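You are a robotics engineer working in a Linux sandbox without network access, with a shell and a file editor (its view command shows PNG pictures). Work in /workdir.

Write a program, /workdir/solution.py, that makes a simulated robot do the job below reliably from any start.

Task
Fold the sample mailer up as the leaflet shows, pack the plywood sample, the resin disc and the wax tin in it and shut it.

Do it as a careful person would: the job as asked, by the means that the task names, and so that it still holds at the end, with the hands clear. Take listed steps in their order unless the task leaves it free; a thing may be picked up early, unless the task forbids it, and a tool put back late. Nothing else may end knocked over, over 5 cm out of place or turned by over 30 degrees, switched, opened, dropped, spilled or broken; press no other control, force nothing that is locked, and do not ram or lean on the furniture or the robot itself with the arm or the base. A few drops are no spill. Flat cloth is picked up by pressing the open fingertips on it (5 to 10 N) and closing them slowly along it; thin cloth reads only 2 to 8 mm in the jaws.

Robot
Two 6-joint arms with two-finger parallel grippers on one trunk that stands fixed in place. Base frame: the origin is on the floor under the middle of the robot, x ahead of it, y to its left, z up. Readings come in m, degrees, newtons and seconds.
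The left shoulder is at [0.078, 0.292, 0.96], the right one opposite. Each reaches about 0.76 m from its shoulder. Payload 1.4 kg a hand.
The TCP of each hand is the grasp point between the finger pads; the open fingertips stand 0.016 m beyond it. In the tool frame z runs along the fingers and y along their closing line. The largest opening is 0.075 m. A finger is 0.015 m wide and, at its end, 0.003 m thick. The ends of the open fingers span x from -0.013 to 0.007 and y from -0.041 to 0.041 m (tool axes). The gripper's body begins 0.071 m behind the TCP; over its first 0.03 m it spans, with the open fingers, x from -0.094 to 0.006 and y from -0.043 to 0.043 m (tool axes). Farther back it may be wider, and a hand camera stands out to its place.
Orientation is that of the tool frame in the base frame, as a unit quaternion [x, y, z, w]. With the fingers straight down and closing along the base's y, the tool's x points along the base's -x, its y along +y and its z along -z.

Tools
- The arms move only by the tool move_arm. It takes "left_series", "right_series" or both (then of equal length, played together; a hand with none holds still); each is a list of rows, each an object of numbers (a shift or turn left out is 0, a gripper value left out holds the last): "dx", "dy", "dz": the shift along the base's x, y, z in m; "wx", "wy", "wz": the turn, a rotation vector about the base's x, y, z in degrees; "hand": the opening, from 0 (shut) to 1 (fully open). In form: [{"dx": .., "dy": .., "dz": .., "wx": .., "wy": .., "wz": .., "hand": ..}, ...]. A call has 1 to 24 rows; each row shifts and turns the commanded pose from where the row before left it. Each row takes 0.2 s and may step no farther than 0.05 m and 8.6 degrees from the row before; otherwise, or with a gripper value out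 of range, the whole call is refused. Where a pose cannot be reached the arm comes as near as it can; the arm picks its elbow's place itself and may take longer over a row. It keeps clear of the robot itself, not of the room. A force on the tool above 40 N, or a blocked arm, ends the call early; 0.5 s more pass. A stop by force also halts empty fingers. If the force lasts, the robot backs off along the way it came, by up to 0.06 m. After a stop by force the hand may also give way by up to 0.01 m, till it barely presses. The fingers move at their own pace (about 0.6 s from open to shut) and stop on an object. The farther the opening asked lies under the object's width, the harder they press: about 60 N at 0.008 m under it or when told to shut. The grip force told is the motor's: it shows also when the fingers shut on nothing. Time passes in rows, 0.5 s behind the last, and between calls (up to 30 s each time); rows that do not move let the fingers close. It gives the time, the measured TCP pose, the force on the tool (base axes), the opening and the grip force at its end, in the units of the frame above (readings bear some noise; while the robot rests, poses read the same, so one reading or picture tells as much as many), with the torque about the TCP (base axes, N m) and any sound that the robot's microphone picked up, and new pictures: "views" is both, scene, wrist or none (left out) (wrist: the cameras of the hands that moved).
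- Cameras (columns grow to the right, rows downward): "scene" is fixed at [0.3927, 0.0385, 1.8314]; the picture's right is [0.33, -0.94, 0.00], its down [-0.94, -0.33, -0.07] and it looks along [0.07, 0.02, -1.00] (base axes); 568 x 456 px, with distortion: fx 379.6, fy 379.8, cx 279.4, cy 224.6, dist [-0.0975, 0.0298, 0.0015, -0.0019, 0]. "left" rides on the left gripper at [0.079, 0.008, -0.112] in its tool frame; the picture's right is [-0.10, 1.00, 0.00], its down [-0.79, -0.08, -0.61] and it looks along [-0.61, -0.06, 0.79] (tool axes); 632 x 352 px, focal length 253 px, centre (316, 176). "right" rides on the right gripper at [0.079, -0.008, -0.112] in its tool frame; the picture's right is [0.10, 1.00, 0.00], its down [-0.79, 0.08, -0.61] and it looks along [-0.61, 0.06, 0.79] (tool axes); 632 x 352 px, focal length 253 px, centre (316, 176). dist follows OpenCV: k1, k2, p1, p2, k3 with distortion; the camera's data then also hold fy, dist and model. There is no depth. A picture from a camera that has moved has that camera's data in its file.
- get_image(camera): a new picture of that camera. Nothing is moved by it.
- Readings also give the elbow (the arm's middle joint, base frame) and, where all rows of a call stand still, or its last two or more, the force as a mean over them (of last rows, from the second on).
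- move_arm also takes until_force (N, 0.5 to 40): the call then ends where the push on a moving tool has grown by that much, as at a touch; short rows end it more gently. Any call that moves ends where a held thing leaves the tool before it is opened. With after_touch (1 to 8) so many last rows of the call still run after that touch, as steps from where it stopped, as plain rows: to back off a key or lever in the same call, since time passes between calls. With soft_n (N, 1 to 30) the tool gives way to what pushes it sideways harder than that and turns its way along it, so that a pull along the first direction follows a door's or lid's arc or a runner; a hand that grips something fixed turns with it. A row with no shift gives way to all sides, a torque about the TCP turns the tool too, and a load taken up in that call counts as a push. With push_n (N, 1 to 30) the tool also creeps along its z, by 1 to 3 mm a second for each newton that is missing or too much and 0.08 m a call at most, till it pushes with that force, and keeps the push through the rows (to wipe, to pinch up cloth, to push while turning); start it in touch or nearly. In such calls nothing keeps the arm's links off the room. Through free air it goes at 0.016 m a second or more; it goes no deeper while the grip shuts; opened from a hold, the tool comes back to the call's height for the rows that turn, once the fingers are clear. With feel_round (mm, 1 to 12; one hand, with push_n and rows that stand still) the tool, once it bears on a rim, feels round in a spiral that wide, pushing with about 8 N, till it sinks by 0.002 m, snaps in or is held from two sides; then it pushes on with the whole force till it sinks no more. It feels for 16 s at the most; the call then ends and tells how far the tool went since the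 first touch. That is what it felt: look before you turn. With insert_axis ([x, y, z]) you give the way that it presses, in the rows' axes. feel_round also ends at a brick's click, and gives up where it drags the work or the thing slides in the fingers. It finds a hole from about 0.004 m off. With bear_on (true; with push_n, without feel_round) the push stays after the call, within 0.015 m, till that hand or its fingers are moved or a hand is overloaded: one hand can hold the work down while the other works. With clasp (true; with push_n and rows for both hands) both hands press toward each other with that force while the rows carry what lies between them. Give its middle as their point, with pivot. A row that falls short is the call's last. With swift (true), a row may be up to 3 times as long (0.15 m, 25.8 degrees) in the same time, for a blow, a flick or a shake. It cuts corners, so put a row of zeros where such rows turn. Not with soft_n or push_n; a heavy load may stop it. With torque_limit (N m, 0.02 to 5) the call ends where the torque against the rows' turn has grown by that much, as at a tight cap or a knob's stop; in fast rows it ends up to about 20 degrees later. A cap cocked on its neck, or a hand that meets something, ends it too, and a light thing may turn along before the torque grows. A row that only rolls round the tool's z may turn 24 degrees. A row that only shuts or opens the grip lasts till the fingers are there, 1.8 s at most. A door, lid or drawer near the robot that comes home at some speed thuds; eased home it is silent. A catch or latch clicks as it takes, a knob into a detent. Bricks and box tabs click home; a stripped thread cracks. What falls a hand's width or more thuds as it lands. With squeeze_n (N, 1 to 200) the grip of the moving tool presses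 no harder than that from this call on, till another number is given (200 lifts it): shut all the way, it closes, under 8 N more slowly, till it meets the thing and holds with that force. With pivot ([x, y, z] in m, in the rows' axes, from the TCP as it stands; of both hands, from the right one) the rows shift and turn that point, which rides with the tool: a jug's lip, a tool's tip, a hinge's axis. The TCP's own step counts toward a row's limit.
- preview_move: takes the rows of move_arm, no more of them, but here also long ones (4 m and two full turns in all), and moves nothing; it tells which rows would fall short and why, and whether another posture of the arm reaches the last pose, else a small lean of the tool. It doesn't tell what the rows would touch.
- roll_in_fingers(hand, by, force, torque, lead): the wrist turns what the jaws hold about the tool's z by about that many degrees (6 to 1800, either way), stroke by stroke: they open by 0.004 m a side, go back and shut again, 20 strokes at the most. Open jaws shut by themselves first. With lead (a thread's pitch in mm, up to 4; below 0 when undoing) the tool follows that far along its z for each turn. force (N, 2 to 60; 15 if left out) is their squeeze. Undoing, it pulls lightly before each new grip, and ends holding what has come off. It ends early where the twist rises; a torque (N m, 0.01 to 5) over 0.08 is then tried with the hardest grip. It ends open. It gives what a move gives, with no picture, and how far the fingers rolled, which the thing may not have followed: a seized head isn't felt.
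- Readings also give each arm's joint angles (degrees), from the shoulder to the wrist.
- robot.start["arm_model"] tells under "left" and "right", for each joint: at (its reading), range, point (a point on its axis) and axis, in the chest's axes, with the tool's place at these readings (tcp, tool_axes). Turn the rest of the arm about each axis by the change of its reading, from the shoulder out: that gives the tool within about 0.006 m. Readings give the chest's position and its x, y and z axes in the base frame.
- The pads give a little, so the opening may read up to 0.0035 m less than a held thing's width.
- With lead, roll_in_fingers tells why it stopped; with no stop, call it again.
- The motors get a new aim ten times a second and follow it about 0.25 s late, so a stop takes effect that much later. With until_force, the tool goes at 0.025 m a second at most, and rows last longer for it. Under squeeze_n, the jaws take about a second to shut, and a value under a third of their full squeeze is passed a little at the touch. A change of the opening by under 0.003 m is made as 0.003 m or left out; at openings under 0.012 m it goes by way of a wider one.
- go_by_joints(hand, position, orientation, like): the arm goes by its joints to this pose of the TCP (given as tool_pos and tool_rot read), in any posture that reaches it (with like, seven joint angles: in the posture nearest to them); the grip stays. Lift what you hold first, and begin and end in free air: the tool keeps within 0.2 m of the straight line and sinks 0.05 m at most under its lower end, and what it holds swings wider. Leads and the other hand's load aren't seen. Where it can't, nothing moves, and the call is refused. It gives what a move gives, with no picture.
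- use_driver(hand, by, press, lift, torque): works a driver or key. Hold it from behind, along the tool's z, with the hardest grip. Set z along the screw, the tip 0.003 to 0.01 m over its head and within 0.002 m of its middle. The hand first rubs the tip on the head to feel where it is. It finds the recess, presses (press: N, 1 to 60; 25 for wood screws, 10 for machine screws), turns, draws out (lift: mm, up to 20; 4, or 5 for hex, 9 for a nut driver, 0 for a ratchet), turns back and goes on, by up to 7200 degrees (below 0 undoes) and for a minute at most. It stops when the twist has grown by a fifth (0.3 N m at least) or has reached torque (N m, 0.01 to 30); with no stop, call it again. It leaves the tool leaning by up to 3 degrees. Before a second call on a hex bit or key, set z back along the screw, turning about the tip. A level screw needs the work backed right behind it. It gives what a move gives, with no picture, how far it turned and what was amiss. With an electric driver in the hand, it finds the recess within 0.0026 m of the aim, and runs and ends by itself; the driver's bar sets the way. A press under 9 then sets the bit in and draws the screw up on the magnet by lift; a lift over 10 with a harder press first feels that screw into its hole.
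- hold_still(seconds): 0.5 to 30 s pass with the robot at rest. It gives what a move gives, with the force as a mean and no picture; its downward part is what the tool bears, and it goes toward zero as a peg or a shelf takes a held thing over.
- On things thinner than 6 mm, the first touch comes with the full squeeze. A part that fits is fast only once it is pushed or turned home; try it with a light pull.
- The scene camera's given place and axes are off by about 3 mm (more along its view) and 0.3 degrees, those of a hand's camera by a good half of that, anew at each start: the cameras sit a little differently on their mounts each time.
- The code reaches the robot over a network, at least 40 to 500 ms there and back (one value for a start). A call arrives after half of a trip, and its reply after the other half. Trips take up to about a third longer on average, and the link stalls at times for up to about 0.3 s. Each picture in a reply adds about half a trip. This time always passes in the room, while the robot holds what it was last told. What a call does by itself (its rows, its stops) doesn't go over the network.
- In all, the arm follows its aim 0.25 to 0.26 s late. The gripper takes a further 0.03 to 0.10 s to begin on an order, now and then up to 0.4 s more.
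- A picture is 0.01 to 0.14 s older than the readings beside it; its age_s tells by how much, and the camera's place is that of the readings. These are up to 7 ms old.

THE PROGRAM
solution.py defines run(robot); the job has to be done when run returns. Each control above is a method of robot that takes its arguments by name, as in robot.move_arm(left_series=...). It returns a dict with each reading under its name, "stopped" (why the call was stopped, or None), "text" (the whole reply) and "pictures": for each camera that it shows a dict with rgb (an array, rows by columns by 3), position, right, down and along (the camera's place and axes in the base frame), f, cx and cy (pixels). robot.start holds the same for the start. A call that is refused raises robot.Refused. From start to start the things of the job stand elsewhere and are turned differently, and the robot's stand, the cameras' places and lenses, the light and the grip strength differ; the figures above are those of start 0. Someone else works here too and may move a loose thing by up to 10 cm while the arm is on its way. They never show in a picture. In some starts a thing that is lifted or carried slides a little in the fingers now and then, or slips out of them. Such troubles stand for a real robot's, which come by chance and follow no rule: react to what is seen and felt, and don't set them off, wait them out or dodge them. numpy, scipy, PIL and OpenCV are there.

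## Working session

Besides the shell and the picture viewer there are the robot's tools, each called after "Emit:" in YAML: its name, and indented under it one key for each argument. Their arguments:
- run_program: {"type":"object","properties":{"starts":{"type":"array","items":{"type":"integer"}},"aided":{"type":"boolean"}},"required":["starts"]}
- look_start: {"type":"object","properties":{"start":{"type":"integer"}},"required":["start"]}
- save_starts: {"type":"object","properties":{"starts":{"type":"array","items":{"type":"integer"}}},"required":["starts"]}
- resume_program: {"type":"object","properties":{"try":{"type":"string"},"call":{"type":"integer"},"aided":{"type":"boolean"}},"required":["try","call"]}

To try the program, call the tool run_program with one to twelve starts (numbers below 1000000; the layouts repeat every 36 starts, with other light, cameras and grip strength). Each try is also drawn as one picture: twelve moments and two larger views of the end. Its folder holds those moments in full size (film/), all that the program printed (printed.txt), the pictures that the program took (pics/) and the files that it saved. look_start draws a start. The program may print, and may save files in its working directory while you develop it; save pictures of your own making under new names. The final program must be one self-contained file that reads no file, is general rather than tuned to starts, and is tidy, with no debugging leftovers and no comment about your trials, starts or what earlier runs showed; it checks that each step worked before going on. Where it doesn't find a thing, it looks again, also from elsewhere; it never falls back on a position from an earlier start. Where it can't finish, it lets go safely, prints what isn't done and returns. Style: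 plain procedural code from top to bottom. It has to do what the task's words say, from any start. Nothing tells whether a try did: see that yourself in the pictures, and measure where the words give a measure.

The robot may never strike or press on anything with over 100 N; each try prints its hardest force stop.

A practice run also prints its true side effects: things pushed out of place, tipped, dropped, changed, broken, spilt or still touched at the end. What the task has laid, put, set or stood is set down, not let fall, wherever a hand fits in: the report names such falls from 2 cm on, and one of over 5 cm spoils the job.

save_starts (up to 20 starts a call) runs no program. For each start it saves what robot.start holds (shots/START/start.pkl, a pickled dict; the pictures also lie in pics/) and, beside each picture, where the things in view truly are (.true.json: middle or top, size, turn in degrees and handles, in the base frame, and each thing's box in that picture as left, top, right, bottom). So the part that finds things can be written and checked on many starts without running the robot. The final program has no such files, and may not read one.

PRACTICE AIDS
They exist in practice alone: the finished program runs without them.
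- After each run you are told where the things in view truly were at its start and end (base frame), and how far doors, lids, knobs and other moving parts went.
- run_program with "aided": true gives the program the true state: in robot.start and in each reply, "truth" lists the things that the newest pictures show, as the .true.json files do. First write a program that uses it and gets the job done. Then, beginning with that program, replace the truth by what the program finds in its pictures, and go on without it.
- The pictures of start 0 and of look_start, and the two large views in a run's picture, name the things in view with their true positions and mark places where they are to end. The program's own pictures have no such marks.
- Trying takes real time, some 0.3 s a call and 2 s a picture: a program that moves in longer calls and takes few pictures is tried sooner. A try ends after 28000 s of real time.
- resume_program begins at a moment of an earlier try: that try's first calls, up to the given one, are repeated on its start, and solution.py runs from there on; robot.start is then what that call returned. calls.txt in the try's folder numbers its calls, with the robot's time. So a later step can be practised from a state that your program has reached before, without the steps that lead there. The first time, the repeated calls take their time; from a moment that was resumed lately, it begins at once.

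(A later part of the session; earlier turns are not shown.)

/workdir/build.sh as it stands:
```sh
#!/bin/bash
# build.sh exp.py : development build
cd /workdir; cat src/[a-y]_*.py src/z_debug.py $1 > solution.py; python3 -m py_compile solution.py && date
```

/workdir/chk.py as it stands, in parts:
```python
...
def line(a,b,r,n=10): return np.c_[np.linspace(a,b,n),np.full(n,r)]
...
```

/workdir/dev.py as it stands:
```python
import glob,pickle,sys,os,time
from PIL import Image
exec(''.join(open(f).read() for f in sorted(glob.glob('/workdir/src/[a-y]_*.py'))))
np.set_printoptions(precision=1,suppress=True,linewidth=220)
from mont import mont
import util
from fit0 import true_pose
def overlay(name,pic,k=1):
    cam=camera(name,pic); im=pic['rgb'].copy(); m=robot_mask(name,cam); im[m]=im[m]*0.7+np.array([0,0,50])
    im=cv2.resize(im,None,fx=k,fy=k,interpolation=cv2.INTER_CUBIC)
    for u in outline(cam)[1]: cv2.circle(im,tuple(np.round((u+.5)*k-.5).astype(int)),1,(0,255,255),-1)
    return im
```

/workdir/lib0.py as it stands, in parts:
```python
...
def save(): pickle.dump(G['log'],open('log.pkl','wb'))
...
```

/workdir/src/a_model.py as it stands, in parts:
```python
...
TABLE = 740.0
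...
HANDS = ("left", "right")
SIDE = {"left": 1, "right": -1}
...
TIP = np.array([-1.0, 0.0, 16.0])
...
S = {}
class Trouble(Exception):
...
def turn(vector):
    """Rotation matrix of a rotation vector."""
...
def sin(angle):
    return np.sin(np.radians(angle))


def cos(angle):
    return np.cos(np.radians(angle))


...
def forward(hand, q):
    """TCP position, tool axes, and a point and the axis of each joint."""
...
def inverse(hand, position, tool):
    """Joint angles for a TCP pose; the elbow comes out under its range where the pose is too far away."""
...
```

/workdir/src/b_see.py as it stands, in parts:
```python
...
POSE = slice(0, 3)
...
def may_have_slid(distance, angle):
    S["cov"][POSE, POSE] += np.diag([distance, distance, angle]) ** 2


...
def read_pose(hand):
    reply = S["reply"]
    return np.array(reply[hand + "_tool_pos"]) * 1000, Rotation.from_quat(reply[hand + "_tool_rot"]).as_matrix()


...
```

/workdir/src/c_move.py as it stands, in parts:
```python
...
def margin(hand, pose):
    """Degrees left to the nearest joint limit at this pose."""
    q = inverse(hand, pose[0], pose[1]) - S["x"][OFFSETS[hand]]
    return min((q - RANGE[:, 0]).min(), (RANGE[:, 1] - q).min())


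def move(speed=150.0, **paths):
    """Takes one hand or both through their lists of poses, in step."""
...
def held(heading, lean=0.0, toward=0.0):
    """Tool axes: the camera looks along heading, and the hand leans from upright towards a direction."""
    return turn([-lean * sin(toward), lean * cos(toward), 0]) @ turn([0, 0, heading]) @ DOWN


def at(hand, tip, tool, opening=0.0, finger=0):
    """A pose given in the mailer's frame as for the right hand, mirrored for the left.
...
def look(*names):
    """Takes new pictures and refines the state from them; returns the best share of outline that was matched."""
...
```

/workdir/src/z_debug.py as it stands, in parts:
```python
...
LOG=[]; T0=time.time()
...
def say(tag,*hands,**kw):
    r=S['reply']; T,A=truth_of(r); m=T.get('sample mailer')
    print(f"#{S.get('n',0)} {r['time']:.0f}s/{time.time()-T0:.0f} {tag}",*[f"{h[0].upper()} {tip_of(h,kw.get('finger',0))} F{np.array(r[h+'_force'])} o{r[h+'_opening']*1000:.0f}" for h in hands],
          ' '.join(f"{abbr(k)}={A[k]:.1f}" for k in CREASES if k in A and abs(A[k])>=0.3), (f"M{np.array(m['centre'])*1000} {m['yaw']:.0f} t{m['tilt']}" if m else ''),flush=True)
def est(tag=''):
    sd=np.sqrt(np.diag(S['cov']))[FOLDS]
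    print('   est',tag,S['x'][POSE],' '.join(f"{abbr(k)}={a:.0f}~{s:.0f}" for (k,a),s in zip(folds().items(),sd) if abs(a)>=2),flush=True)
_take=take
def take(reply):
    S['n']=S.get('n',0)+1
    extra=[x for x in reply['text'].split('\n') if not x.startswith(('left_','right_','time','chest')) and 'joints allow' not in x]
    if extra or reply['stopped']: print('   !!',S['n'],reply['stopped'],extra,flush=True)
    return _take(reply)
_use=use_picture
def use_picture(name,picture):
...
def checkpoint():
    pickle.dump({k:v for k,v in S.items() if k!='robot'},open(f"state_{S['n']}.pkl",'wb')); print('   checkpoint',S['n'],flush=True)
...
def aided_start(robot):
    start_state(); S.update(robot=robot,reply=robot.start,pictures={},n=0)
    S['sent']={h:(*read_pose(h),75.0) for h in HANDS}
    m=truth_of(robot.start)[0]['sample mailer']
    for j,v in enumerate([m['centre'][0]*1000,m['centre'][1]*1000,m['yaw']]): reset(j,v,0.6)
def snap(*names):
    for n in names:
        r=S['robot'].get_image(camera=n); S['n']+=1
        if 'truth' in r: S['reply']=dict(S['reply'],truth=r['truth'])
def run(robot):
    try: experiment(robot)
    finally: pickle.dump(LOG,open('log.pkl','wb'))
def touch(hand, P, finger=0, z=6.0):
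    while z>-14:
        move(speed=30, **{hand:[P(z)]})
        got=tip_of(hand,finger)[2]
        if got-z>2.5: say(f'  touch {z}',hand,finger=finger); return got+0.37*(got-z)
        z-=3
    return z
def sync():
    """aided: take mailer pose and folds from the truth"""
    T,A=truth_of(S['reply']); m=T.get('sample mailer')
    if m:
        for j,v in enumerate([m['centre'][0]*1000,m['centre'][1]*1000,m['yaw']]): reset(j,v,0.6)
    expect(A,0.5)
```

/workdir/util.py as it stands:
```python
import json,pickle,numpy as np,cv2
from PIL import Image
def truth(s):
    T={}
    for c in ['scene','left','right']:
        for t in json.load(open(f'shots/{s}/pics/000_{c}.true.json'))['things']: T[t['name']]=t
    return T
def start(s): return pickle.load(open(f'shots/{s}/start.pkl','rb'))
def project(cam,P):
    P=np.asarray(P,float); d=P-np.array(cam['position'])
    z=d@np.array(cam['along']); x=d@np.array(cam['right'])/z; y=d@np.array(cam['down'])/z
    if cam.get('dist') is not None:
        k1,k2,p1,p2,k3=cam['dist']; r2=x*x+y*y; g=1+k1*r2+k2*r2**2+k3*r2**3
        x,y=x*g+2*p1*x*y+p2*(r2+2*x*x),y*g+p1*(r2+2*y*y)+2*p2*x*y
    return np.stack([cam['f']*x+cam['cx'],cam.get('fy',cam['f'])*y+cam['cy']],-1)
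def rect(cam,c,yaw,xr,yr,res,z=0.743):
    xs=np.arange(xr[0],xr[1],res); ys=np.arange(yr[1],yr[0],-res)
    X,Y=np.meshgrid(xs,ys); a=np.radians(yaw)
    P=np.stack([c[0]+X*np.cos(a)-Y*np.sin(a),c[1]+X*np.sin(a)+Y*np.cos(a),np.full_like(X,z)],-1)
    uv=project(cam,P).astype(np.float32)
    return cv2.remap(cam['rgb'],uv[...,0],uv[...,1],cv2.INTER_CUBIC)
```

```bash
cd /workdir
cat > top.py <<'E'
import util,cv2,numpy as np,sys
from PIL import Image
def top(cam,res=0.004,z=0.74):
    xs=np.arange(0.95,0.05,-res); ys=np.arange(0.65,-0.65,-res)
    X,Y=np.meshgrid(xs,ys,indexing='ij')
    uv=util.project(cam,np.stack([X,Y,np.full_like(X,z)],-1)).astype(np.float32)
    im=cv2.remap(cam['rgb'],uv[...,0],uv[...,1],cv2.INTER_AREA)
    for x in (0.2,0.4,0.6,0.8): cv2.line(im,(0,int((0.95-x)/res)),(999,int((0.95-x)/res)),(0,200,255) if x!=0.4 else (255,0,0),1)
    for y in (-0.3,0,0.3): cv2.line(im,(int((0.65-y)/res),0),(int((0.65-y)/res),999),(0,200,255),1)
    return im
if __name__=='__main__':
  ims=[]
  for s in range(36):
    im=top(util.start(s)['pictures']['scene']); cv2.putText(im,str(s),(3,15),0,0.5,(255,255,0),1); ims.append(im)
  Image.fromarray(np.vstack([np.hstack(ims[i:i+6]) for i in range(0,36,6)])).save('v/a.png')
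E
python3 top.py
```

```text
(no output)
```

View /workdir/v/a.png

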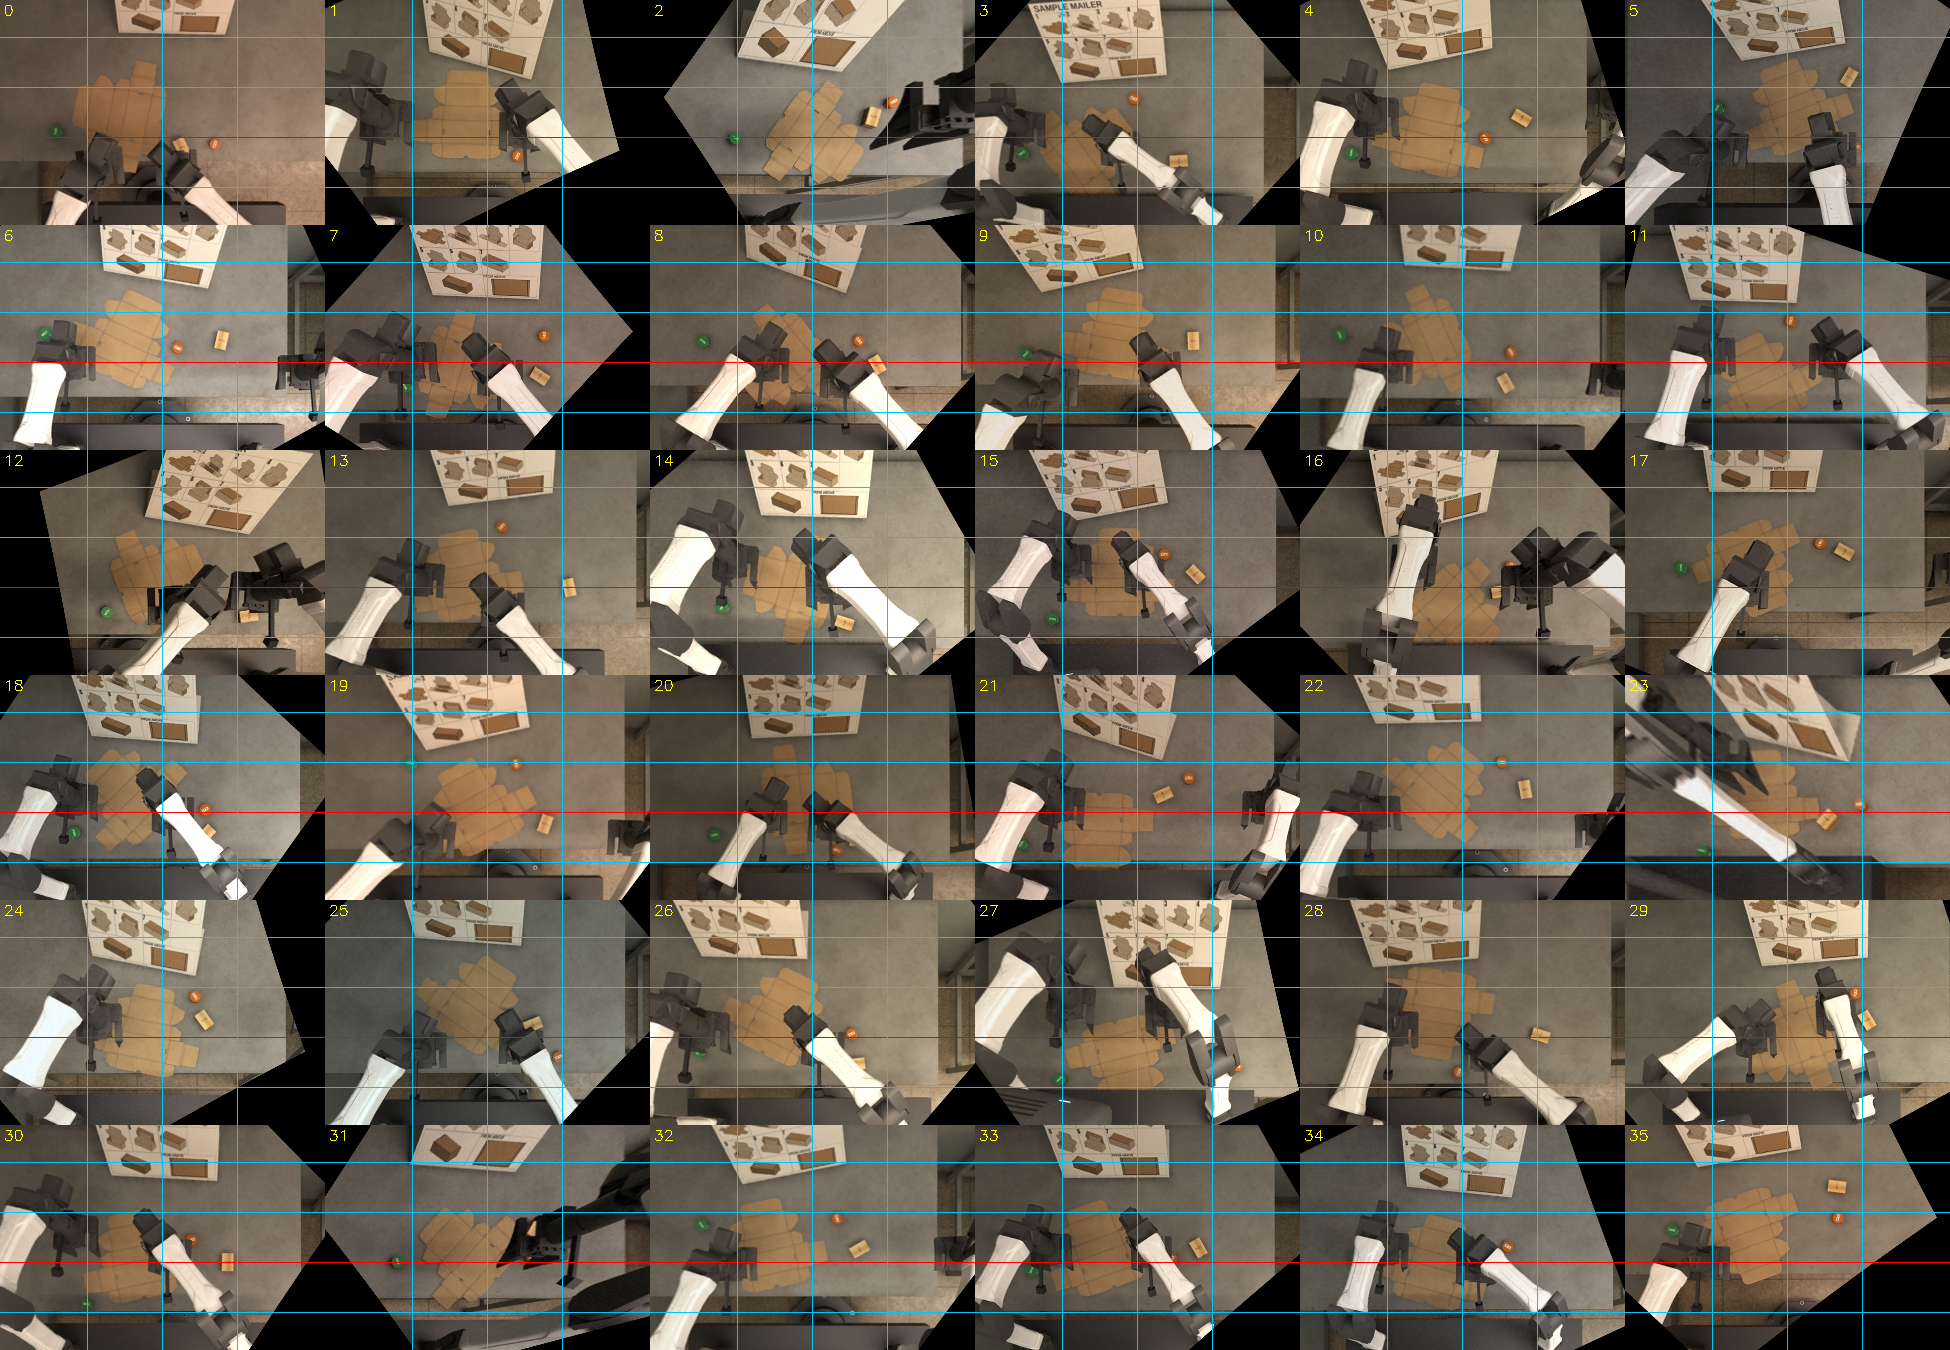

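```bash
cd /workdir
cat >> src/c_move.py <<'E'
def balls(hand, pose):
    """The hand and forearm as balls: centre and radius."""
    position, tool, _ = pose
    points = forward(hand, inverse(hand, position, tool))[2]
    local = np.array([[-3, 0, 0, 14], [-14, 0, -40, 26], [-20, 22, -86, 30], [-20, -22, -86, 30], [-68, 22, -86, 30],
                      [-68, -22, -86, 30], [-44, 0, -130, 40], [30, 0, -125, 18], [78, 0, -120, 22]], float)
    links = [[*points[4], 45], [*(points[3] + points[4]) / 2, 45]]
    links += [[*(points[3] + (points[2] - points[3]) * k / 5), 45] for k in range(6)]
    return np.vstack([np.c_[position + local[:, :3] @ tool.T, local[:, 3]], links])


def apart(a, b):
    return (np.linalg.norm(a[:, None, :3] - b[:, :3], axis=2) - a[:, 3:] - b[:, 3]).min()


def reachable(hand, pose):
    """Whether the arm gets to this pose with its joints off their limits and its wrist off the chest."""
    if margin(hand, pose) < 5:
        return False
    wrist = balls(hand, pose)[:11]
    beyond = np.maximum(0, np.c_[wrist[:, 0] - 125, abs(wrist[:, 1]) - 400, abs(wrist[:, 2] - 890) - 30])
    return (np.linalg.norm(beyond, axis=1) - wrist[:, 3]).min() > 25


E
cat > src/e_slide.py <<'E'
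# ---------------------------------------------------------------- sliding the flat blank

def placed(pose, points):
    """Where points of the blank lie in the base frame when it has this pose."""
    return np.asarray(points, float)[..., :2] @ turn([0, 0, pose[2]])[:2, :2].T + pose[:2]


def pressing(hand, point, height):
    """Shut fingers on a point, the hand leaning towards its shoulder."""
    bearing = np.degrees(np.arctan2(point[1] - 300 * SIDE[hand], point[0] - 60))
    tool = held(bearing, 22, bearing + 180 - 25 * SIDE[hand])
    return np.array([*point, TABLE + height]) - tool @ TIP, tool, 0.0


def press_points(path):
    """A point of the blank for each hand that it can press on all along this path, or None."""
    spots = [(x, y) for x in (-190, -130, -65, 0, 65, 130, 190) for y in (-15, 15)]
    spots += [(x, y) for x in (-65, 0, 65) for y in (-72, 75, 150)] + [(-45, 215), (45, 215)]
    tracks = {hand: [] for hand in HANDS}
    for hand in HANDS:
        for spot in spots:
            track = np.array([placed(pose, spot) for pose in path])
            poses = [pressing(hand, point, 0) for point in track]
            if track[:, 0].min() > S["edge"] + 20 and all(reachable(hand, pose) for pose in poses):
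                tracks[hand].append((spot, [balls(hand, pose) for pose in poses]))
    best, choice = 0, None
    for left, left_balls in tracks["left"]:
        for right, right_balls in tracks["right"]:
            span = min(260, np.hypot(left[0] - right[0], left[1] - right[1]))
            gap = min(90, *map(apart, left_balls, right_balls))
            if span > 110 and gap > 35 and span * gap > best:
                best, choice = span * gap, {"left": left, "right": right}
    return choice


def slide_along(path):
    """Slides the blank along as much of the path as both hands can follow in one stroke."""
    for end in range(len(path), 1, -1):
        spots = press_points(path[:end])
        if spots:
            break
    else:
        raise Trouble("the hands cannot reach the blank")

    def over(poses, height):
        return {hand: [pressing(hand, placed(pose, spots[hand]), height) for pose in poses] for hand in HANDS}

    print(spots, end, len(path))
    move(**over(path[:1], 60))
    move(**over(path[:1], 12))
    move(speed=40, **over(path[:1], -1))
    say('pressed', 'left', 'right')
    move(speed=90, **over(path[1:end], -1))
    say('slid', 'left', 'right')
    move(**over(path[end - 1:end], 60))
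    S["x"][POSE] = path[end - 1]
    may_have_slid(8, 3)


E
cat > exp.py <<'E'
def experiment(robot):
    aided_start(robot); S['edge']=190
    both=lambda *a,**k:{h:[at(h,*a,**k)] for h in HANDS}
    move(**both((150,0,120),held(100),0)); look('left','right')
    move(**both((140,0,50),held(180,10,0),0)); look('left','right')
    goal=np.array([370,20,0.])
    for k in range(3):
        p=S['x'][POSE].copy()
        if abs(p[2]-goal[2])<10: break
        slide_along(np.linspace(p,goal,9)); look('left','right'); est(); say('end'); sync()
    checkpoint()
    H=held(0,20,270); T=held(180,15,90); f=1 if (T@[0,1,0])[1]>0 else -1
    P=lambda y,z,T=T,op=30:at('left',(0,y,z),T,op,f)
    move(right=[at('right',(0,-25,50),H),at('right',(0,-25,12),H)],left=[P(256,50),P(256,13)]); look('left','right')
    move(right=[at('right',(0,-25,-9),H)],speed=30); say('hold','right')
    z0=touch('left',lambda z:P(256,z),f); print('left z0',z0)
    move(left=[P(256,z0),P(246,z0)],speed=15); say('slide','left',finger=f)
    move(left=[P(239,z0)],speed=15); say('push','left',finger=f)
    move(left=[P(239,z0+10)],speed=15); say('up','left',finger=f); checkpoint()
    arc=lambda a,r:P(46.5+r*cos(a),z0+r*sin(a))
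    move(left=[arc(10,191),arc(15,188)],speed=40); say('15','left',finger=f)
    for a in (25,35,45):
        move(left=[arc(a,180)],speed=60); say(f'{a}','left',finger=f); snap('right')
E
./build.sh exp.py
```

```text
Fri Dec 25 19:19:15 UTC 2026
```

Emit:
run_program:
  starts: [15]
  aided: true

```text
start 15: the program ran to its end; ended at 59 s after 44 calls; force stops 3, the hardest at 44 N; side effects: none; picture: runs/010_start15/film.png
truly, at the start (base frame, m): sample mailer middle [0.393, 0.075, 0.741], turned -89.0 degrees; plywood sample middle [0.452, -0.227, 0.749], turned -45.0 degrees; sample mailer inside top [0.397, 0.075, 0.743], turned -89.0 degrees; resin disc middle [0.531, -0.104, 0.748], turned 92.0 degrees; wax tin middle [0.273, 0.337, 0.749], turned 83.0 degrees; sample mailer right front ear middle [0.32, -0.041, 0.741], turned to -0.0 degrees (shut 90.0, open 0.0); sample mailer left front ear middle [0.318, 0.189, 0.741], turned to -0.0 degrees (shut 90.0, open 0.0); sample mailer left outer wall middle [0.392, 0.202, 0.741], turned to -0.0 degrees (shut 90.0, open 0.0); sample mailer right outer wall middle [0.394, -0.053, 0.741], turned to -0.0 degrees (shut 90.0, open 0.0); sample mailer right wall top middle [0.395, -0.085, 0.741], turned to -0.0 degrees (shut 90.0, open 0.0); sample mailer left wall top middle [0.392, 0.235, 0.741], turned to -0.0 degrees (shut 90.0, open 0.0); sample mailer right inner wall middle [0.395, -0.116, 0.741], turned to -0.0 degrees (shut 90.0, open 0.0); sample mailer front wall middle [0.318, 0.074, 0.741], turned to 0.0 degrees (shut 90.0, open 0.0); sample mailer left inner wall middle [0.391, 0.266, 0.741], turned to -0.0 degrees (shut 90.0, open 0.0); sample mailer left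 back ear middle [0.466, 0.191, 0.741], turned to 0.0 degrees (shut 90.0, open 0.0); sample mailer back wall middle [0.469, 0.076, 0.741], turned to -0.0 degrees (shut 90.0, open 0.0)
truly, at the end (base frame, m): sample mailer middle [0.401, 0.052, 0.742], turned -69.0 degrees; plywood sample middle [0.452, -0.227, 0.749], turned -45.0 degrees; sample mailer inside top [0.404, 0.053, 0.743], turned -69.0 degrees; resin disc middle [0.531, -0.104, 0.748], turned 92.0 degrees; wax tin middle [0.273, 0.337, 0.749], turned 83.0 degrees; sample mailer back wall middle [0.471, 0.079, 0.742], turned to -0.0 degrees (shut 90.0, open 0.0); sample mailer right outer wall middle [0.447, -0.067, 0.742], turned to -0.0 degrees (shut 90.0, open 0.0); sample mailer right back ear middle [0.511, -0.029, 0.742], turned to 0.3 degrees (shut 90.0, open 0.0); sample mailer left lid wing middle [0.501, 0.206, 0.742], turned to 0.1 degrees (shut 90.0, open 0.0); sample mailer left back ear middle [0.428, 0.186, 0.742], turned to 0.4 degrees (shut 90.0, open 0.0); sample mailer front wall middle [0.33, 0.025, 0.742], turned to 0.6 degrees (shut 90.0, open 0.0); sample mailer right wall top middle [0.458, -0.097, 0.742], turned to 1.0 degrees (shut 90.0, open 0.0); sample mailer right front ear middle [0.373, -0.082, 0.742], turned to 0.3 degrees (shut 90.0, open 0.0); sample mailer lid middle [0.54, 0.106, 0.742], turned to -0.1 degrees (shut 90.0, open 0.0); sample mailer right lid wing middle [0.579, 0.005, 0.742], turned to 0.1 degrees (shut 90.0, open 0.0); sample mailer right inner wall middle [0.47, -0.127, 0.742], turned to -0.0 degrees (shut 90.0, open 0.0)
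truly, parts that move: sample mailer right front ear turns from 90 (shut) to 0 (open) degrees: -0 at the start, -0 to 0.3 on the way, 0.3 at the end; sample mailer left front ear turns from 90 (shut) to 0 (open) degrees: -0 at the start, -0.1 to 0.6 on the way, 0.1 at the end; sample mailer left outer wall turns from 90 (shut) to 0 (open) degrees: -0 at the start, -0.1 to -0 on the way, -0.1 at the end; sample mailer right outer wall turns from 90 (shut) to 0 (open) degrees: -0 at the start, -0.1 to -0 on the way, -0 at the end; sample mailer right wall top turns from 90 (shut) to 0 (open) degrees: -0 at the start, -0 to 1 on the way, 1 at the end; sample mailer left wall top turns from 90 (shut) to 0 (open) degrees: -0 at the start, -0 to 1.5 on the way, 1.1 at the end; sample mailer right inner wall turns from 90 (shut) to 0 (open) degrees: -0 at the start, -0 to -0 on the way, -0 at the end; sample mailer front wall turns from 90 (shut) to 0 (open) degrees: 0 at the start, 0 to 0.6 on the way, 0.6 at the end
 out of reach, approached as far as the arm can: row 1 (row 1: the arm would meet the other arm; short by 0.006 m and 3.0 degrees)', 'stops so far: 3, the hardest at 44 N']
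#31 38s/55 hold R [44.5 30.  52.3] F[ 3.3  0.9 -0.8] o0 front=0.6 LBE=0.4 LT=1.1 RFE=0.3 RBE=0.3 RT=1.0 M[401.  52. 742.] -69 t0
   !! 32 None ['left hand out of reach, approached as far as the arm can: row 1 (row 1: the arm would meet the other arm; short by 0.004 m and 0.0 degrees)', 'stops so far: 3, the hardest at 44 N']
#32 38s/56   touch 6.0 L [51.6 -1.9 38. ] F[-4.7  2.7  0.8] o30 front=0.6 LBE=0.4 LT=1.1 RFE=0.3 RBE=0.3 RT=1.0 M[401.  52. 742.] -69 t0
left z0 49.86648453887305
   !! 33 None ['stops so far: 3, the hardest at 44 N']
   !! 34 None ['stops so far: 3, the hardest at 44 N']
   !! 35 None ['stops so far: 3, the hardest at 44 N']
#35 51s/68 slide L [ 81.5 145.   31.2] F[ 9.6 -2.6 -1.9] o30 front=0.6 LBE=0.4 RFE=0.3 RBE=0.3 RT=1.0 M[401.  52. 742.] -69 t0
   !! 36 None ['stops so far: 3, the hardest at 44 N']
#36 52s/69 push L [ 78.  143.3  31.7] F[2.8 0.1 0.4] o30 front=0.6 LBE=0.4 RFE=0.3 RBE=0.3 RT=1.0 M[401.  52. 742.] -69 t0
   !! 37 None ['stops so far: 3, the hardest at 44 N']
#37 54s/70 up L [ 78.2 142.3  38.8] F[ 5.  -1.1 -1. ] o30 front=0.6 LBE=0.4 RFE=0.3 RBE=0.3 RT=1.0 M[401.  52. 742.] -69 t0
   checkpoint 37
   !! 38 None ['stops so far: 3, the hardest at 44 N']
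#38 56s/71 15 L [ 73.7 138.6  68.1] F[-1.1  0.8 -2.2] o30 front=0.6 LBE=0.4 RFE=0.3 RBE=0.3 RT=1.0 M[401.  52. 742.] -69 t0
   !! 39 None ['left hand out of reach, approached as far as the arm can: row 1 (row 1: joint 4 at its end (1 is at the shoulder); short by 0.01 m and 0.0 degrees)', 'stops so far: 3, the hardest at 44 N']
#39 56s/72 25 L [ 73.7 138.6  68.1] F[-0.6  0.2 -2. ] o30 front=0.6 LBE=0.4 RFE=0.3 RBE=0.3 RT=1.0 M[401.  52. 742.] -69 t0
   !! 41 None ['left hand out of reach, approached as far as the arm can: row 2 (row 2: joint 4 at its end (1 is at the shoulder); short by 0.012 m and 1.0 degrees)', 'stops so far: 3, the hardest at 44 N']
#41 58s/74 35 L [ 76.6 131.7  78.2] F[ 5.5 -1.8 -0.1] o30 front=0.6 LBE=0.4 RFE=0.3 RBE=0.3 RT=1.0 M[401.  52. 742.] -69 t0
   !! 43 None ['left hand out of reach, approached as far as the arm can: row 2 (row 2: joint 4 at its end (1 is at the shoulder); short by 0.012 m and 1.0 degrees)', 'stops so far: 3, the hardest at 44 N']
#43 59s/76 45 L [ 75.7 125.8  88.4] F[ 6.2 -0.8  0.9] o30 front=0.6 LBE=0.4 RFE=0.3 RBE=0.3 RT=1.0 M[401.  52. 742.] -69 t0
```

```bash
cd /workdir && cut -c1-330 runs/010_start15/printed.txt | head -40
```

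```text
{'left': (-130, -15), 'right': (130, -15)} 9 9
#9 10s/13 pressed L [129.3 -15.1   4.5] F[-5.4  3.1 26.5] o0 R [129.5 -16.8   3.3] F[-3.8 -3.7  8.9] o0 LT=0.9 M[393.  75. 741.] -89 t0
   !! 10 stopped in row 6 (left hand): the force on the tool passed its limit at 40 N (the readings are from after the stop); the commanded pose is now the measured one ['stops so far: 1, the hardest at 40 N', 'stopped in row 6 (left hand): the force on the tool passed its limit at 40 N (the readings are from after the stop); th
#10 12s/18 slid L [113.6 -23.4   8.4] F[-1.7  0.7  2. ] o0 R [134.6  -7.6   3.9] F[2.7 1.3 2.1] o0 front=0.3 LT=1.1 RT=0.9 M[397.  72. 742.] -86 t0
   !! 11 None ['stops so far: 1, the hardest at 40 N']
   pic 12 left 0.0
   pic 13 right 0.0
   est  [370.  20.   0.] 
#13 15s/23 end front=0.3 RT=0.9 M[397.  71. 742.] -86 t0
{'left': (-130, -15), 'right': (130, -15)} 9 9
   !! 14 None ['stops so far: 1, the hardest at 40 N']
   !! 15 None ['stops so far: 1, the hardest at 40 N']
   !! 16 None ['stops so far: 1, the hardest at 40 N']
#16 20s/28 pressed L [127.1 -22.9   2.9] F[-5.5  5.6 30.6] o0 R [130.6 -10.4   2.4] F[-4.  -3.8 15.2] o0 front=0.3 LT=1.2 RT=0.9 M[397.  71. 742.] -86 t0
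   !! 17 stopped in row 11 (left hand): the force on the tool passed its limit at 40 N (the readings are from after the stop); the commanded pose is now the measured one ['stops so far: 2, the hardest at 40 N', 'stopped in row 11 (left hand): the force on the tool passed its limit at 40 N (the readings are from after the stop); 
#17 23s/34 slid L [ 71.2 -62.7   8.3] F[-0.8  0.6  7.1] o0 R [140.6  28.7   3.6] F[2.9 0.6 3.9] o0 front=0.6 LFE=0.6 LBE=0.4 LT=0.8 RFE=0.3 RBE=0.3 RT=1.0 M[402.  60. 741.] -72 t0
   !! 18 None ['stops so far: 2, the hardest at 40 N']
   pic 19 left 0.0
   pic 20 right 0.0
   est  [370.  20.   0.] 
#20 25s/38 end front=0.6 RFE=0.3 RBE=0.3 RT=1.0 M[401.  59. 742.] -71 t0
{'left': (-130, -15), 'right': (130, -15)} 9 9
   !! 21 None ['stops so far: 2, the hardest at 40 N']
   !! 22 None ['stops so far: 2, the hardest at 40 N']
   !! 23 None ['stops so far: 2, the hardest at 40 N']
#23 30s/43 pressed L [129.6 -24.7   2.4] F[-2.2  6.2 32. ] o0 R [127.9 -10.4   2.5] F[-3.5 -3.5 11.3] o0 front=0.6 LBE=0.4 LT=1.3 RFE=0.3 RBE=0.3 RT=1.0 M[401.  59. 741.] -71 t0
   !! 24 stopped in row 3 (left hand): the force on the tool passed its limit at 44 N (the readings are from after the stop); the commanded pose is now the measured one ['stops so far: 3, the hardest at 44 N', 'stopped in row 3 (left hand): the force on the tool passed its limit at 44 N (the readings are from after the stop); th
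#24 31s/46 slid L [128.  -23.6   5.7] F[-4.8  4.  21.1] o0 R [127.6 -10.8   3.7] F[-3.2 -2.7  3.8] o0 front=0.6 LBE=0.4 LT=1.5 RFE=0.3 RBE=0.3 RT=1.0 M[401.  59. 742.] -71 t0
   !! 25 None ['stops so far: 3, the hardest at 44 N']
   pic 26 left 0.0
   pic 27 right 0.0
   est  [370.  20.   0.] 
#27 33s/50 end front=0.6 RFE=0.3 RBE=0.3 RT=1.0 M[401.  52. 742.] -69 t0
   checkpoint 27
   !! 28 None ['left hand out of reach, approached as far as the arm can: row 7 (row 7: the arm would meet the other arm; short by 0.011 m and 1.0 degrees)', 'right hand out of reach, approached as far as the arm can: row 7 (row 7: the arm would meet the other arm; short by 0.01 m and 8.0 degrees)', 'stops so far: 3, the hardest
   !! 31 None ['right hand out of reach, approached as far as the arm can: row 1 (row 1: the arm would meet the other arm; short by 0.006 m and 3.0 degrees)', 'stops so far: 3, the hardest at 44 N']
#31 38s/55 hold R [44.5 30.  52.3] F[ 3.3  0.9 -0.8] o0 front=0.6 LBE=0.4 LT=1.1 RFE=0.3 RBE=0.3 RT=1.0 M[401.  52. 742.] -69 t0
   !! 32 None ['left hand out of reach, approached as far as the arm can: row 1 (row 1: the arm would meet the other arm; short by 0.004 m and 0.0 degrees)', 'stops so far: 3, the hardest at 44 N']
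#32 38s/56   touch 6.0 L [51.6 -1.9 38. ] F[-4.7  2.7  0.8] o30 front=0.6 LBE=0.4 LT=1.1 RFE=0.3 RBE=0.3 RT=1.0 M[401.  52. 742.] -69 t0
left z0 49.86648453887305
```

View /workdir/runs/010_start15/film.png

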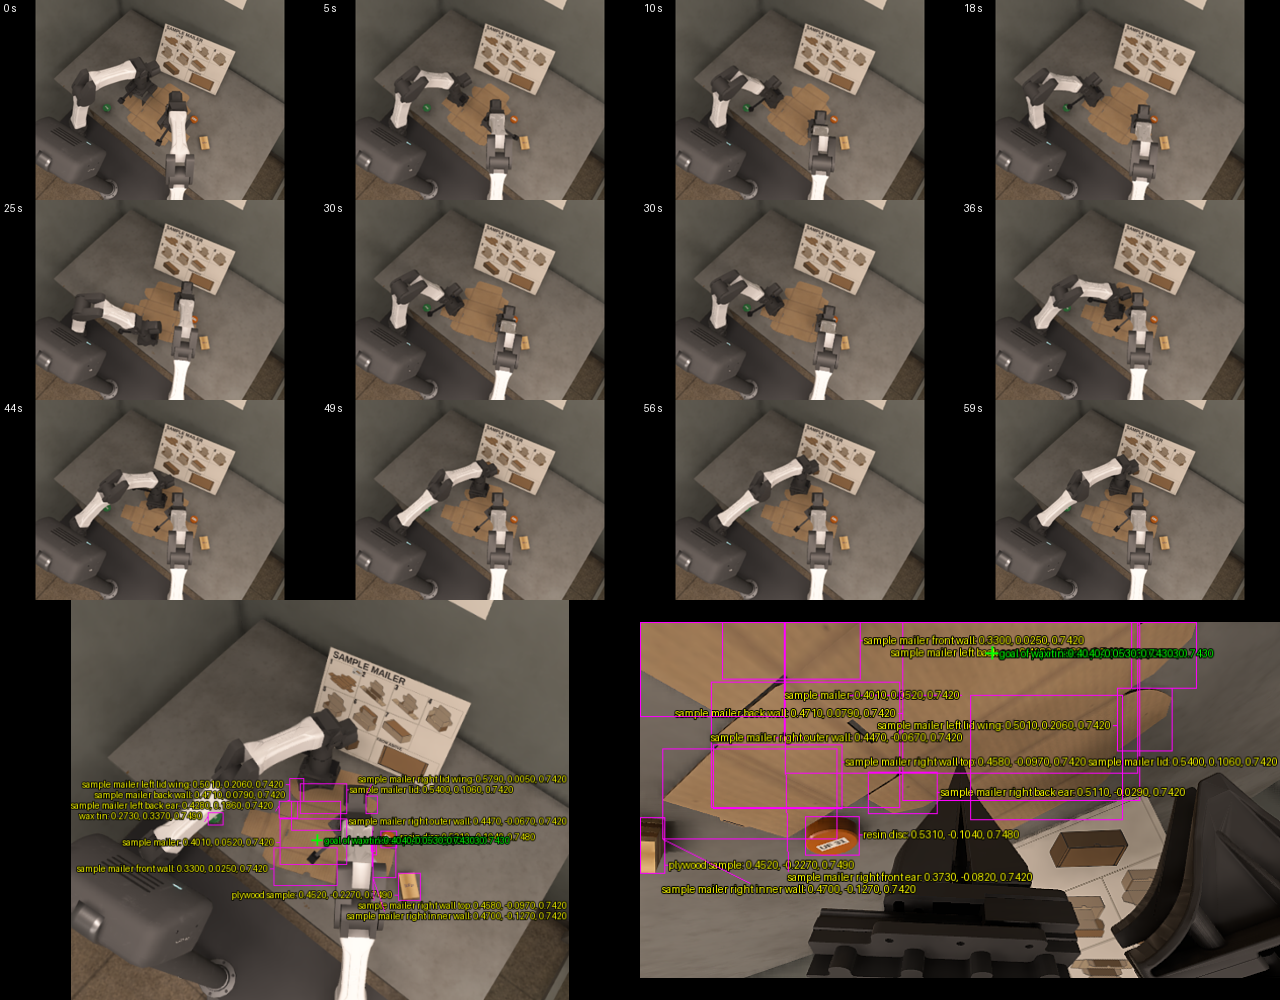

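```bash
cd /workdir && python3 - <<'E'
import re
p='src/z_debug.py'; s=open(p).read()
s=s.replace("('left_','right_','time','chest')","('left_','right_','time','chest','stops so far')")
s=s.replace("print('   !!',S['n'],reply['stopped'],extra,flush=True)","print('   !!',S['n'],[x[:260] for x in extra] or reply['stopped'],flush=True)")
open(p,'w').write(s)
p='src/e_slide.py'; s=open(p).read()
s=s.replace("""    move(speed=40, **over(path[:1], -1))
""","""    move(push_n=3, **over(path[:1] , 12))
    say('pressed', 'left', 'right')
    move(push_n=3, **over([path[0]] * 5, 12))
""").replace("move(speed=90, **over(path[1:end], -1))","move(speed=90, push_n=3, **over(path[1:end], 12))").replace("""    move(**over(path[end - 1:end], 60))
""","""    move(**over(path[end - 1:end], 70))
    say('lifted', 'left', 'right')
    for hand in HANDS:
        S["sent"][hand] = (*read_pose(hand), 0.0)
""")
open(p,'w').write(s)
p='exp.py'; s=open(p).read()
s=s.replace("look('left','right'); est(); say('end'); sync()","snap('scene'); say('end'); sync(); look('left','right'); est()").replace("    checkpoint()\n    H=","    checkpoint()\n    if abs(S['x'][2])>20: return\n    H=")
open(p,'w').write(s)
E
./build.sh exp.py
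```

```text
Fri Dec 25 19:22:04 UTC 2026
```

Emit:
run_program:
  starts: [15]
  aided: true

```text
start 15: the program ran to its end; ended at 42 s after 33 calls; force stops 0; side effects: none; picture: runs/011_start15/film.png
truly, at the start (base frame, m): sample mailer middle [0.393, 0.075, 0.741], turned -89.0 degrees; plywood sample middle [0.452, -0.227, 0.749], turned -45.0 degrees; sample mailer inside top [0.397, 0.075, 0.743], turned -89.0 degrees; resin disc middle [0.531, -0.104, 0.748], turned 92.0 degrees; wax tin middle [0.273, 0.337, 0.749], turned 83.0 degrees; sample mailer right front ear middle [0.32, -0.041, 0.741], turned to -0.0 degrees (shut 90.0, open 0.0); sample mailer left front ear middle [0.318, 0.189, 0.741], turned to -0.0 degrees (shut 90.0, open 0.0); sample mailer left outer wall middle [0.392, 0.202, 0.741], turned to -0.0 degrees (shut 90.0, open 0.0); sample mailer right outer wall middle [0.394, -0.053, 0.741], turned to -0.0 degrees (shut 90.0, open 0.0); sample mailer right wall top middle [0.395, -0.085, 0.741], turned to -0.0 degrees (shut 90.0, open 0.0); sample mailer left wall top middle [0.392, 0.235, 0.741], turned to -0.0 degrees (shut 90.0, open 0.0); sample mailer right inner wall middle [0.395, -0.116, 0.741], turned to -0.0 degrees (shut 90.0, open 0.0); sample mailer front wall middle [0.318, 0.074, 0.741], turned to 0.0 degrees (shut 90.0, open 0.0); sample mailer left inner wall middle [0.391, 0.266, 0.741], turned to -0.0 degrees (shut 90.0, open 0.0); sample mailer left back ear middle [0.466, 0.191, 0.741], turned to 0.0 degrees (shut 90.0, open 0.0); sample mailer back wall middle [0.469, 0.076, 0.741], turned to -0.0 degrees (shut 90.0, open 0.0)
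truly, at the end (base frame, m): sample mailer middle [0.388, 0.073, 0.742], turned -55.0 degrees; plywood sample middle [0.452, -0.227, 0.749], turned -45.0 degrees; sample mailer inside top [0.391, 0.075, 0.743], turned -55.0 degrees; resin disc middle [0.57, -0.079, 0.748], turned 77.0 degrees; sample mailer right back ear middle [0.515, 0.022, 0.742], turned to 0.0 degrees (shut 90.0, open 0.0); sample mailer right outer wall middle [0.462, -0.031, 0.742], turned to -0.0 degrees (shut 90.0, open 0.0); sample mailer right wall top middle [0.481, -0.057, 0.742], turned to 0.2 degrees (shut 90.0, open 0.0); sample mailer right inner wall middle [0.499, -0.083, 0.742], turned to 0.1 degrees (shut 90.0, open 0.0); sample mailer front wall middle [0.327, 0.029, 0.742], turned to 0.0 degrees (shut 90.0, open 0.0); sample mailer right lid wing middle [0.572, 0.072, 0.742], turned to 0.1 degrees (shut 90.0, open 0.0); sample mailer right front ear middle [0.395, -0.064, 0.742], turned to 0.2 degrees (shut 90.0, open 0.0); sample mailer left front ear middle [0.261, 0.124, 0.742], turned to 0.0 degrees (shut 90.0, open 0.0); sample mailer back wall middle [0.45, 0.117, 0.741], turned to 0.0 degrees (shut 90.0, open 0.0); sample mailer lid middle [0.51, 0.16, 0.742], turned to 0.0 degrees (shut 90.0, open 0.0); sample mailer left outer wall middle [0.314, 0.177, 0.742], turned to 0.0 degrees (shut 90.0, open 0.0); sample mailer tuck flap middle [0.567, 0.2, 0.742], turned to -0.0 degrees (shut 90.0, open 0.0)
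truly, parts that move: sample mailer right front ear turns from 90 (shut) to 0 (open) degrees: -0 at the start, -0 to 0.2 on the way, 0.2 at the end; sample mailer left front ear turns from 90 (shut) to 0 (open) degrees: -0 at the start, -0 to 0.3 on the way, 0 at the end; sample mailer left outer wall turns from 90 (shut) to 0 (open) degrees: -0 at the start, -0 to -0 on the way, 0 at the end; sample mailer right outer wall turns from 90 (shut) to 0 (open) degrees: -0 at the start, -0 to 0.2 on the way, -0 at the end; sample mailer right wall top turns from 90 (shut) to 0 (open) degrees: -0 at the start, -0 to 0.2 on the way, 0.2 at the end; sample mailer left wall top turns from 90 (shut) to 0 (open) degrees: -0 at the start, -0 to 0.2 on the way, 0.2 at the end; sample mailer right inner wall turns from 90 (shut) to 0 (open) degrees: -0 at the start, -0 to 0.1 on the way, 0.1 at the end; sample mailer front wall turns from 90 (shut) to 0 (open) degrees: 0 at the start, -0.2 to 0 on the way, 0 at the end
{'left': (-130, -15), 'right': (130, -15)} 9 9
#9 10s/13 pressed L [129.4 -14.6  11.6] F[ 0.  -1.   0.7] o0 R [129.2 -16.5  13.2] F[ 0.2 -0.6  2.3] o0  M[393.  75. 741.] -89 t0
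#10 12s/16 pressed L [129.3 -13.5   8.6] F[-0.8 -0.6  2.1] o0 R [127.9 -16.4   8.1] F[-2.4 -1.7  0. ] o0  M[393.  75. 741.] -89 t0
#11 16s/24 slid L [ -61.8 -153.4   17.6] F[-2.5  2.2  1.6] o0 R [ 71.6 104.7   7.7] F[-6.3 -4.   0.9] o0  M[379.  54. 742.] -66 t0
#12 17s/25 lifted L [ -61.4 -154.7   74.6] F[ 0.5 -0.7 -3.7] o0 R [ 70.2 104.1  63.3] F[ 0.6 -0.9 -1.2] o0  M[379.  54. 742.] -66 t0
#13 17s/27 end  M[379.  54. 742.] -66 t0
   est  [378.   53.4 -64.6] 
{'left': (-130, -15), 'right': (130, -15)} 9 9
#18 22s/32 pressed L [130.9 -15.2  12.9] F[-2.2  0.   0.8] o0 R [128.9 -15.3  13. ] F[-0.4 -0.2  1.5] o0  M[379.  54. 742.] -66 t0
#19 24s/34 pressed L [130.2 -15.2  10.2] F[-1.9 -0.1  1. ] o0 R [127.8 -15.1   6.5] F[-1.1 -2.   1.8] o0  M[379.  54. 742.] -66 t0
#20 28s/42 slid L [  13.7 -145.5    7.8] F[ 0.2  0.8 -0.3] o0 R [95.6 90.5  2.5] F[-5.5 -3.7  1.7] o0 LFE=0.3 M[384.  63. 742.] -60 t0
#21 29s/43 lifted L [  14.  -148.2   64.4] F[ 0.5  0.3 -3.8] o0 R [92.5 94.2 57.5] F[-4.4 -2.8 -1.4] o0 LFE=0.3 M[384.  63. 742.] -60 t0
#22 29s/44 end LFE=0.3 M[384.  63. 742.] -60 t0
   est  [383.7  62.6 -58.3] 
{'left': (-130, -15), 'right': (130, -15)} 9 9
#27 34s/50 pressed L [128.4 -13.3  11.9] F[-0.7 -0.4  0.5] o0 R [130.9 -18.4  13.3] F[-1.2  0.1  1.1] o0 LFE=0.3 M[384.  63. 742.] -60 t0
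#28 35s/51 pressed L [127.9 -13.    9.1] F[-3.4  0.8  1.5] o0 R [130.  -17.2   7.6] F[-3.  -1.2  1.5] o0 LFE=0.3 M[384.  63. 742.] -60 t0
#29 39s/59 slid L [  21.6 -150.1    6.5] F[-3.4  3.   0.6] o0 R [110.4  67.7   1.3] F[-5.  -4.3  1.2] o0  M[388.  73. 742.] -55 t0
#30 41s/60 lifted L [  22.4 -152.    61.3] F[ 0.4  0.8 -2. ] o0 R [109.4  71.2  55.3] F[ 9.2  4.2 -1.6] o0  M[388.  73. 742.] -55 t0
#31 41s/62 end  M[388.  73. 742.] -55 t0
   est  [387.6  72.8 -53.2] 
   checkpoint 33
```

```bash
cd /workdir && cut -c1-330 runs/011_start15/printed.txt | head -14
```

```text
{'left': (-130, -15), 'right': (130, -15)} 9 9
#9 10s/13 pressed L [129.4 -14.6  11.6] F[ 0.  -1.   0.7] o0 R [129.2 -16.5  13.2] F[ 0.2 -0.6  2.3] o0  M[393.  75. 741.] -89 t0
#10 12s/16 pressed L [129.3 -13.5   8.6] F[-0.8 -0.6  2.1] o0 R [127.9 -16.4   8.1] F[-2.4 -1.7  0. ] o0  M[393.  75. 741.] -89 t0
#11 16s/24 slid L [ -61.8 -153.4   17.6] F[-2.5  2.2  1.6] o0 R [ 71.6 104.7   7.7] F[-6.3 -4.   0.9] o0  M[379.  54. 742.] -66 t0
#12 17s/25 lifted L [ -61.4 -154.7   74.6] F[ 0.5 -0.7 -3.7] o0 R [ 70.2 104.1  63.3] F[ 0.6 -0.9 -1.2] o0  M[379.  54. 742.] -66 t0
#13 17s/27 end  M[379.  54. 742.] -66 t0
   est  [378.   53.4 -64.6] 
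{'left': (-130, -15), 'right': (130, -15)} 9 9
#18 22s/32 pressed L [130.9 -15.2  12.9] F[-2.2  0.   0.8] o0 R [128.9 -15.3  13. ] F[-0.4 -0.2  1.5] o0  M[379.  54. 742.] -66 t0
#19 24s/34 pressed L [130.2 -15.2  10.2] F[-1.9 -0.1  1. ] o0 R [127.8 -15.1   6.5] F[-1.1 -2.   1.8] o0  M[379.  54. 742.] -66 t0
#20 28s/42 slid L [  13.7 -145.5    7.8] F[ 0.2  0.8 -0.3] o0 R [95.6 90.5  2.5] F[-5.5 -3.7  1.7] o0 LFE=0.3 M[384.  63. 742.] -60 t0
#21 29s/43 lifted L [  14.  -148.2   64.4] F[ 0.5  0.3 -3.8] o0 R [92.5 94.2 57.5] F[-4.4 -2.8 -1.4] o0 LFE=0.3 M[384.  63. 742.] -60 t0
#22 29s/44 end LFE=0.3 M[384.  63. 742.] -60 t0
   est  [383.7  62.6 -58.3] 
```

```bash
cd /workdir && python3 - <<'E'
p='src/z_debug.py'; s=open(p).read()
s=s.replace("    return _take(reply)\n","    MOVES.append((S['n'],copy.deepcopy(S['sent']),{k:v for k,v in reply.items() if k!='pictures'},S['x'].copy()))\n    return _take(reply)\n").replace("LOG=[];","LOG=[]; MOVES=[];").replace("finally: pickle.dump(LOG,open('log.pkl','wb'))","finally: pickle.dump(LOG,open('log.pkl','wb')); pickle.dump(MOVES,open('moves.pkl','wb'))")
open(p,'w').write(s)
E
cat > exp.py <<'E'
def experiment(robot):
    aided_start(robot); S['edge']=190
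    both=lambda *a,**k:{h:[at(h,*a,**k)] for h in HANDS}
    move(**both((150,0,120),held(100),0)); look('left','right')
    move(**both((140,0,50),held(180,10,0),0)); look('left','right')
    for u,y,T in ((130,0,held(135)),(130,0,held(180,25,0)),(130,-20,held(90,25,0)),(130,20,held(180,25,270))):
        move(**both((u,y,25),T,0)); look('left','right')
        for d in ((0,0,10),(0,0,7),(0,0,5),(0,0,3),(0,0,1),(0,0,-1),(4,0,-1),(-4,0,-1),(0,4,-1),(0,-4,-1),(0,0,25)):
            move(speed=40,**both(np.array([u,y,0])+d,T,0)); say(str(d),'left','right')
E
./build.sh exp.py
```

```text
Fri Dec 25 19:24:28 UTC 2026
```

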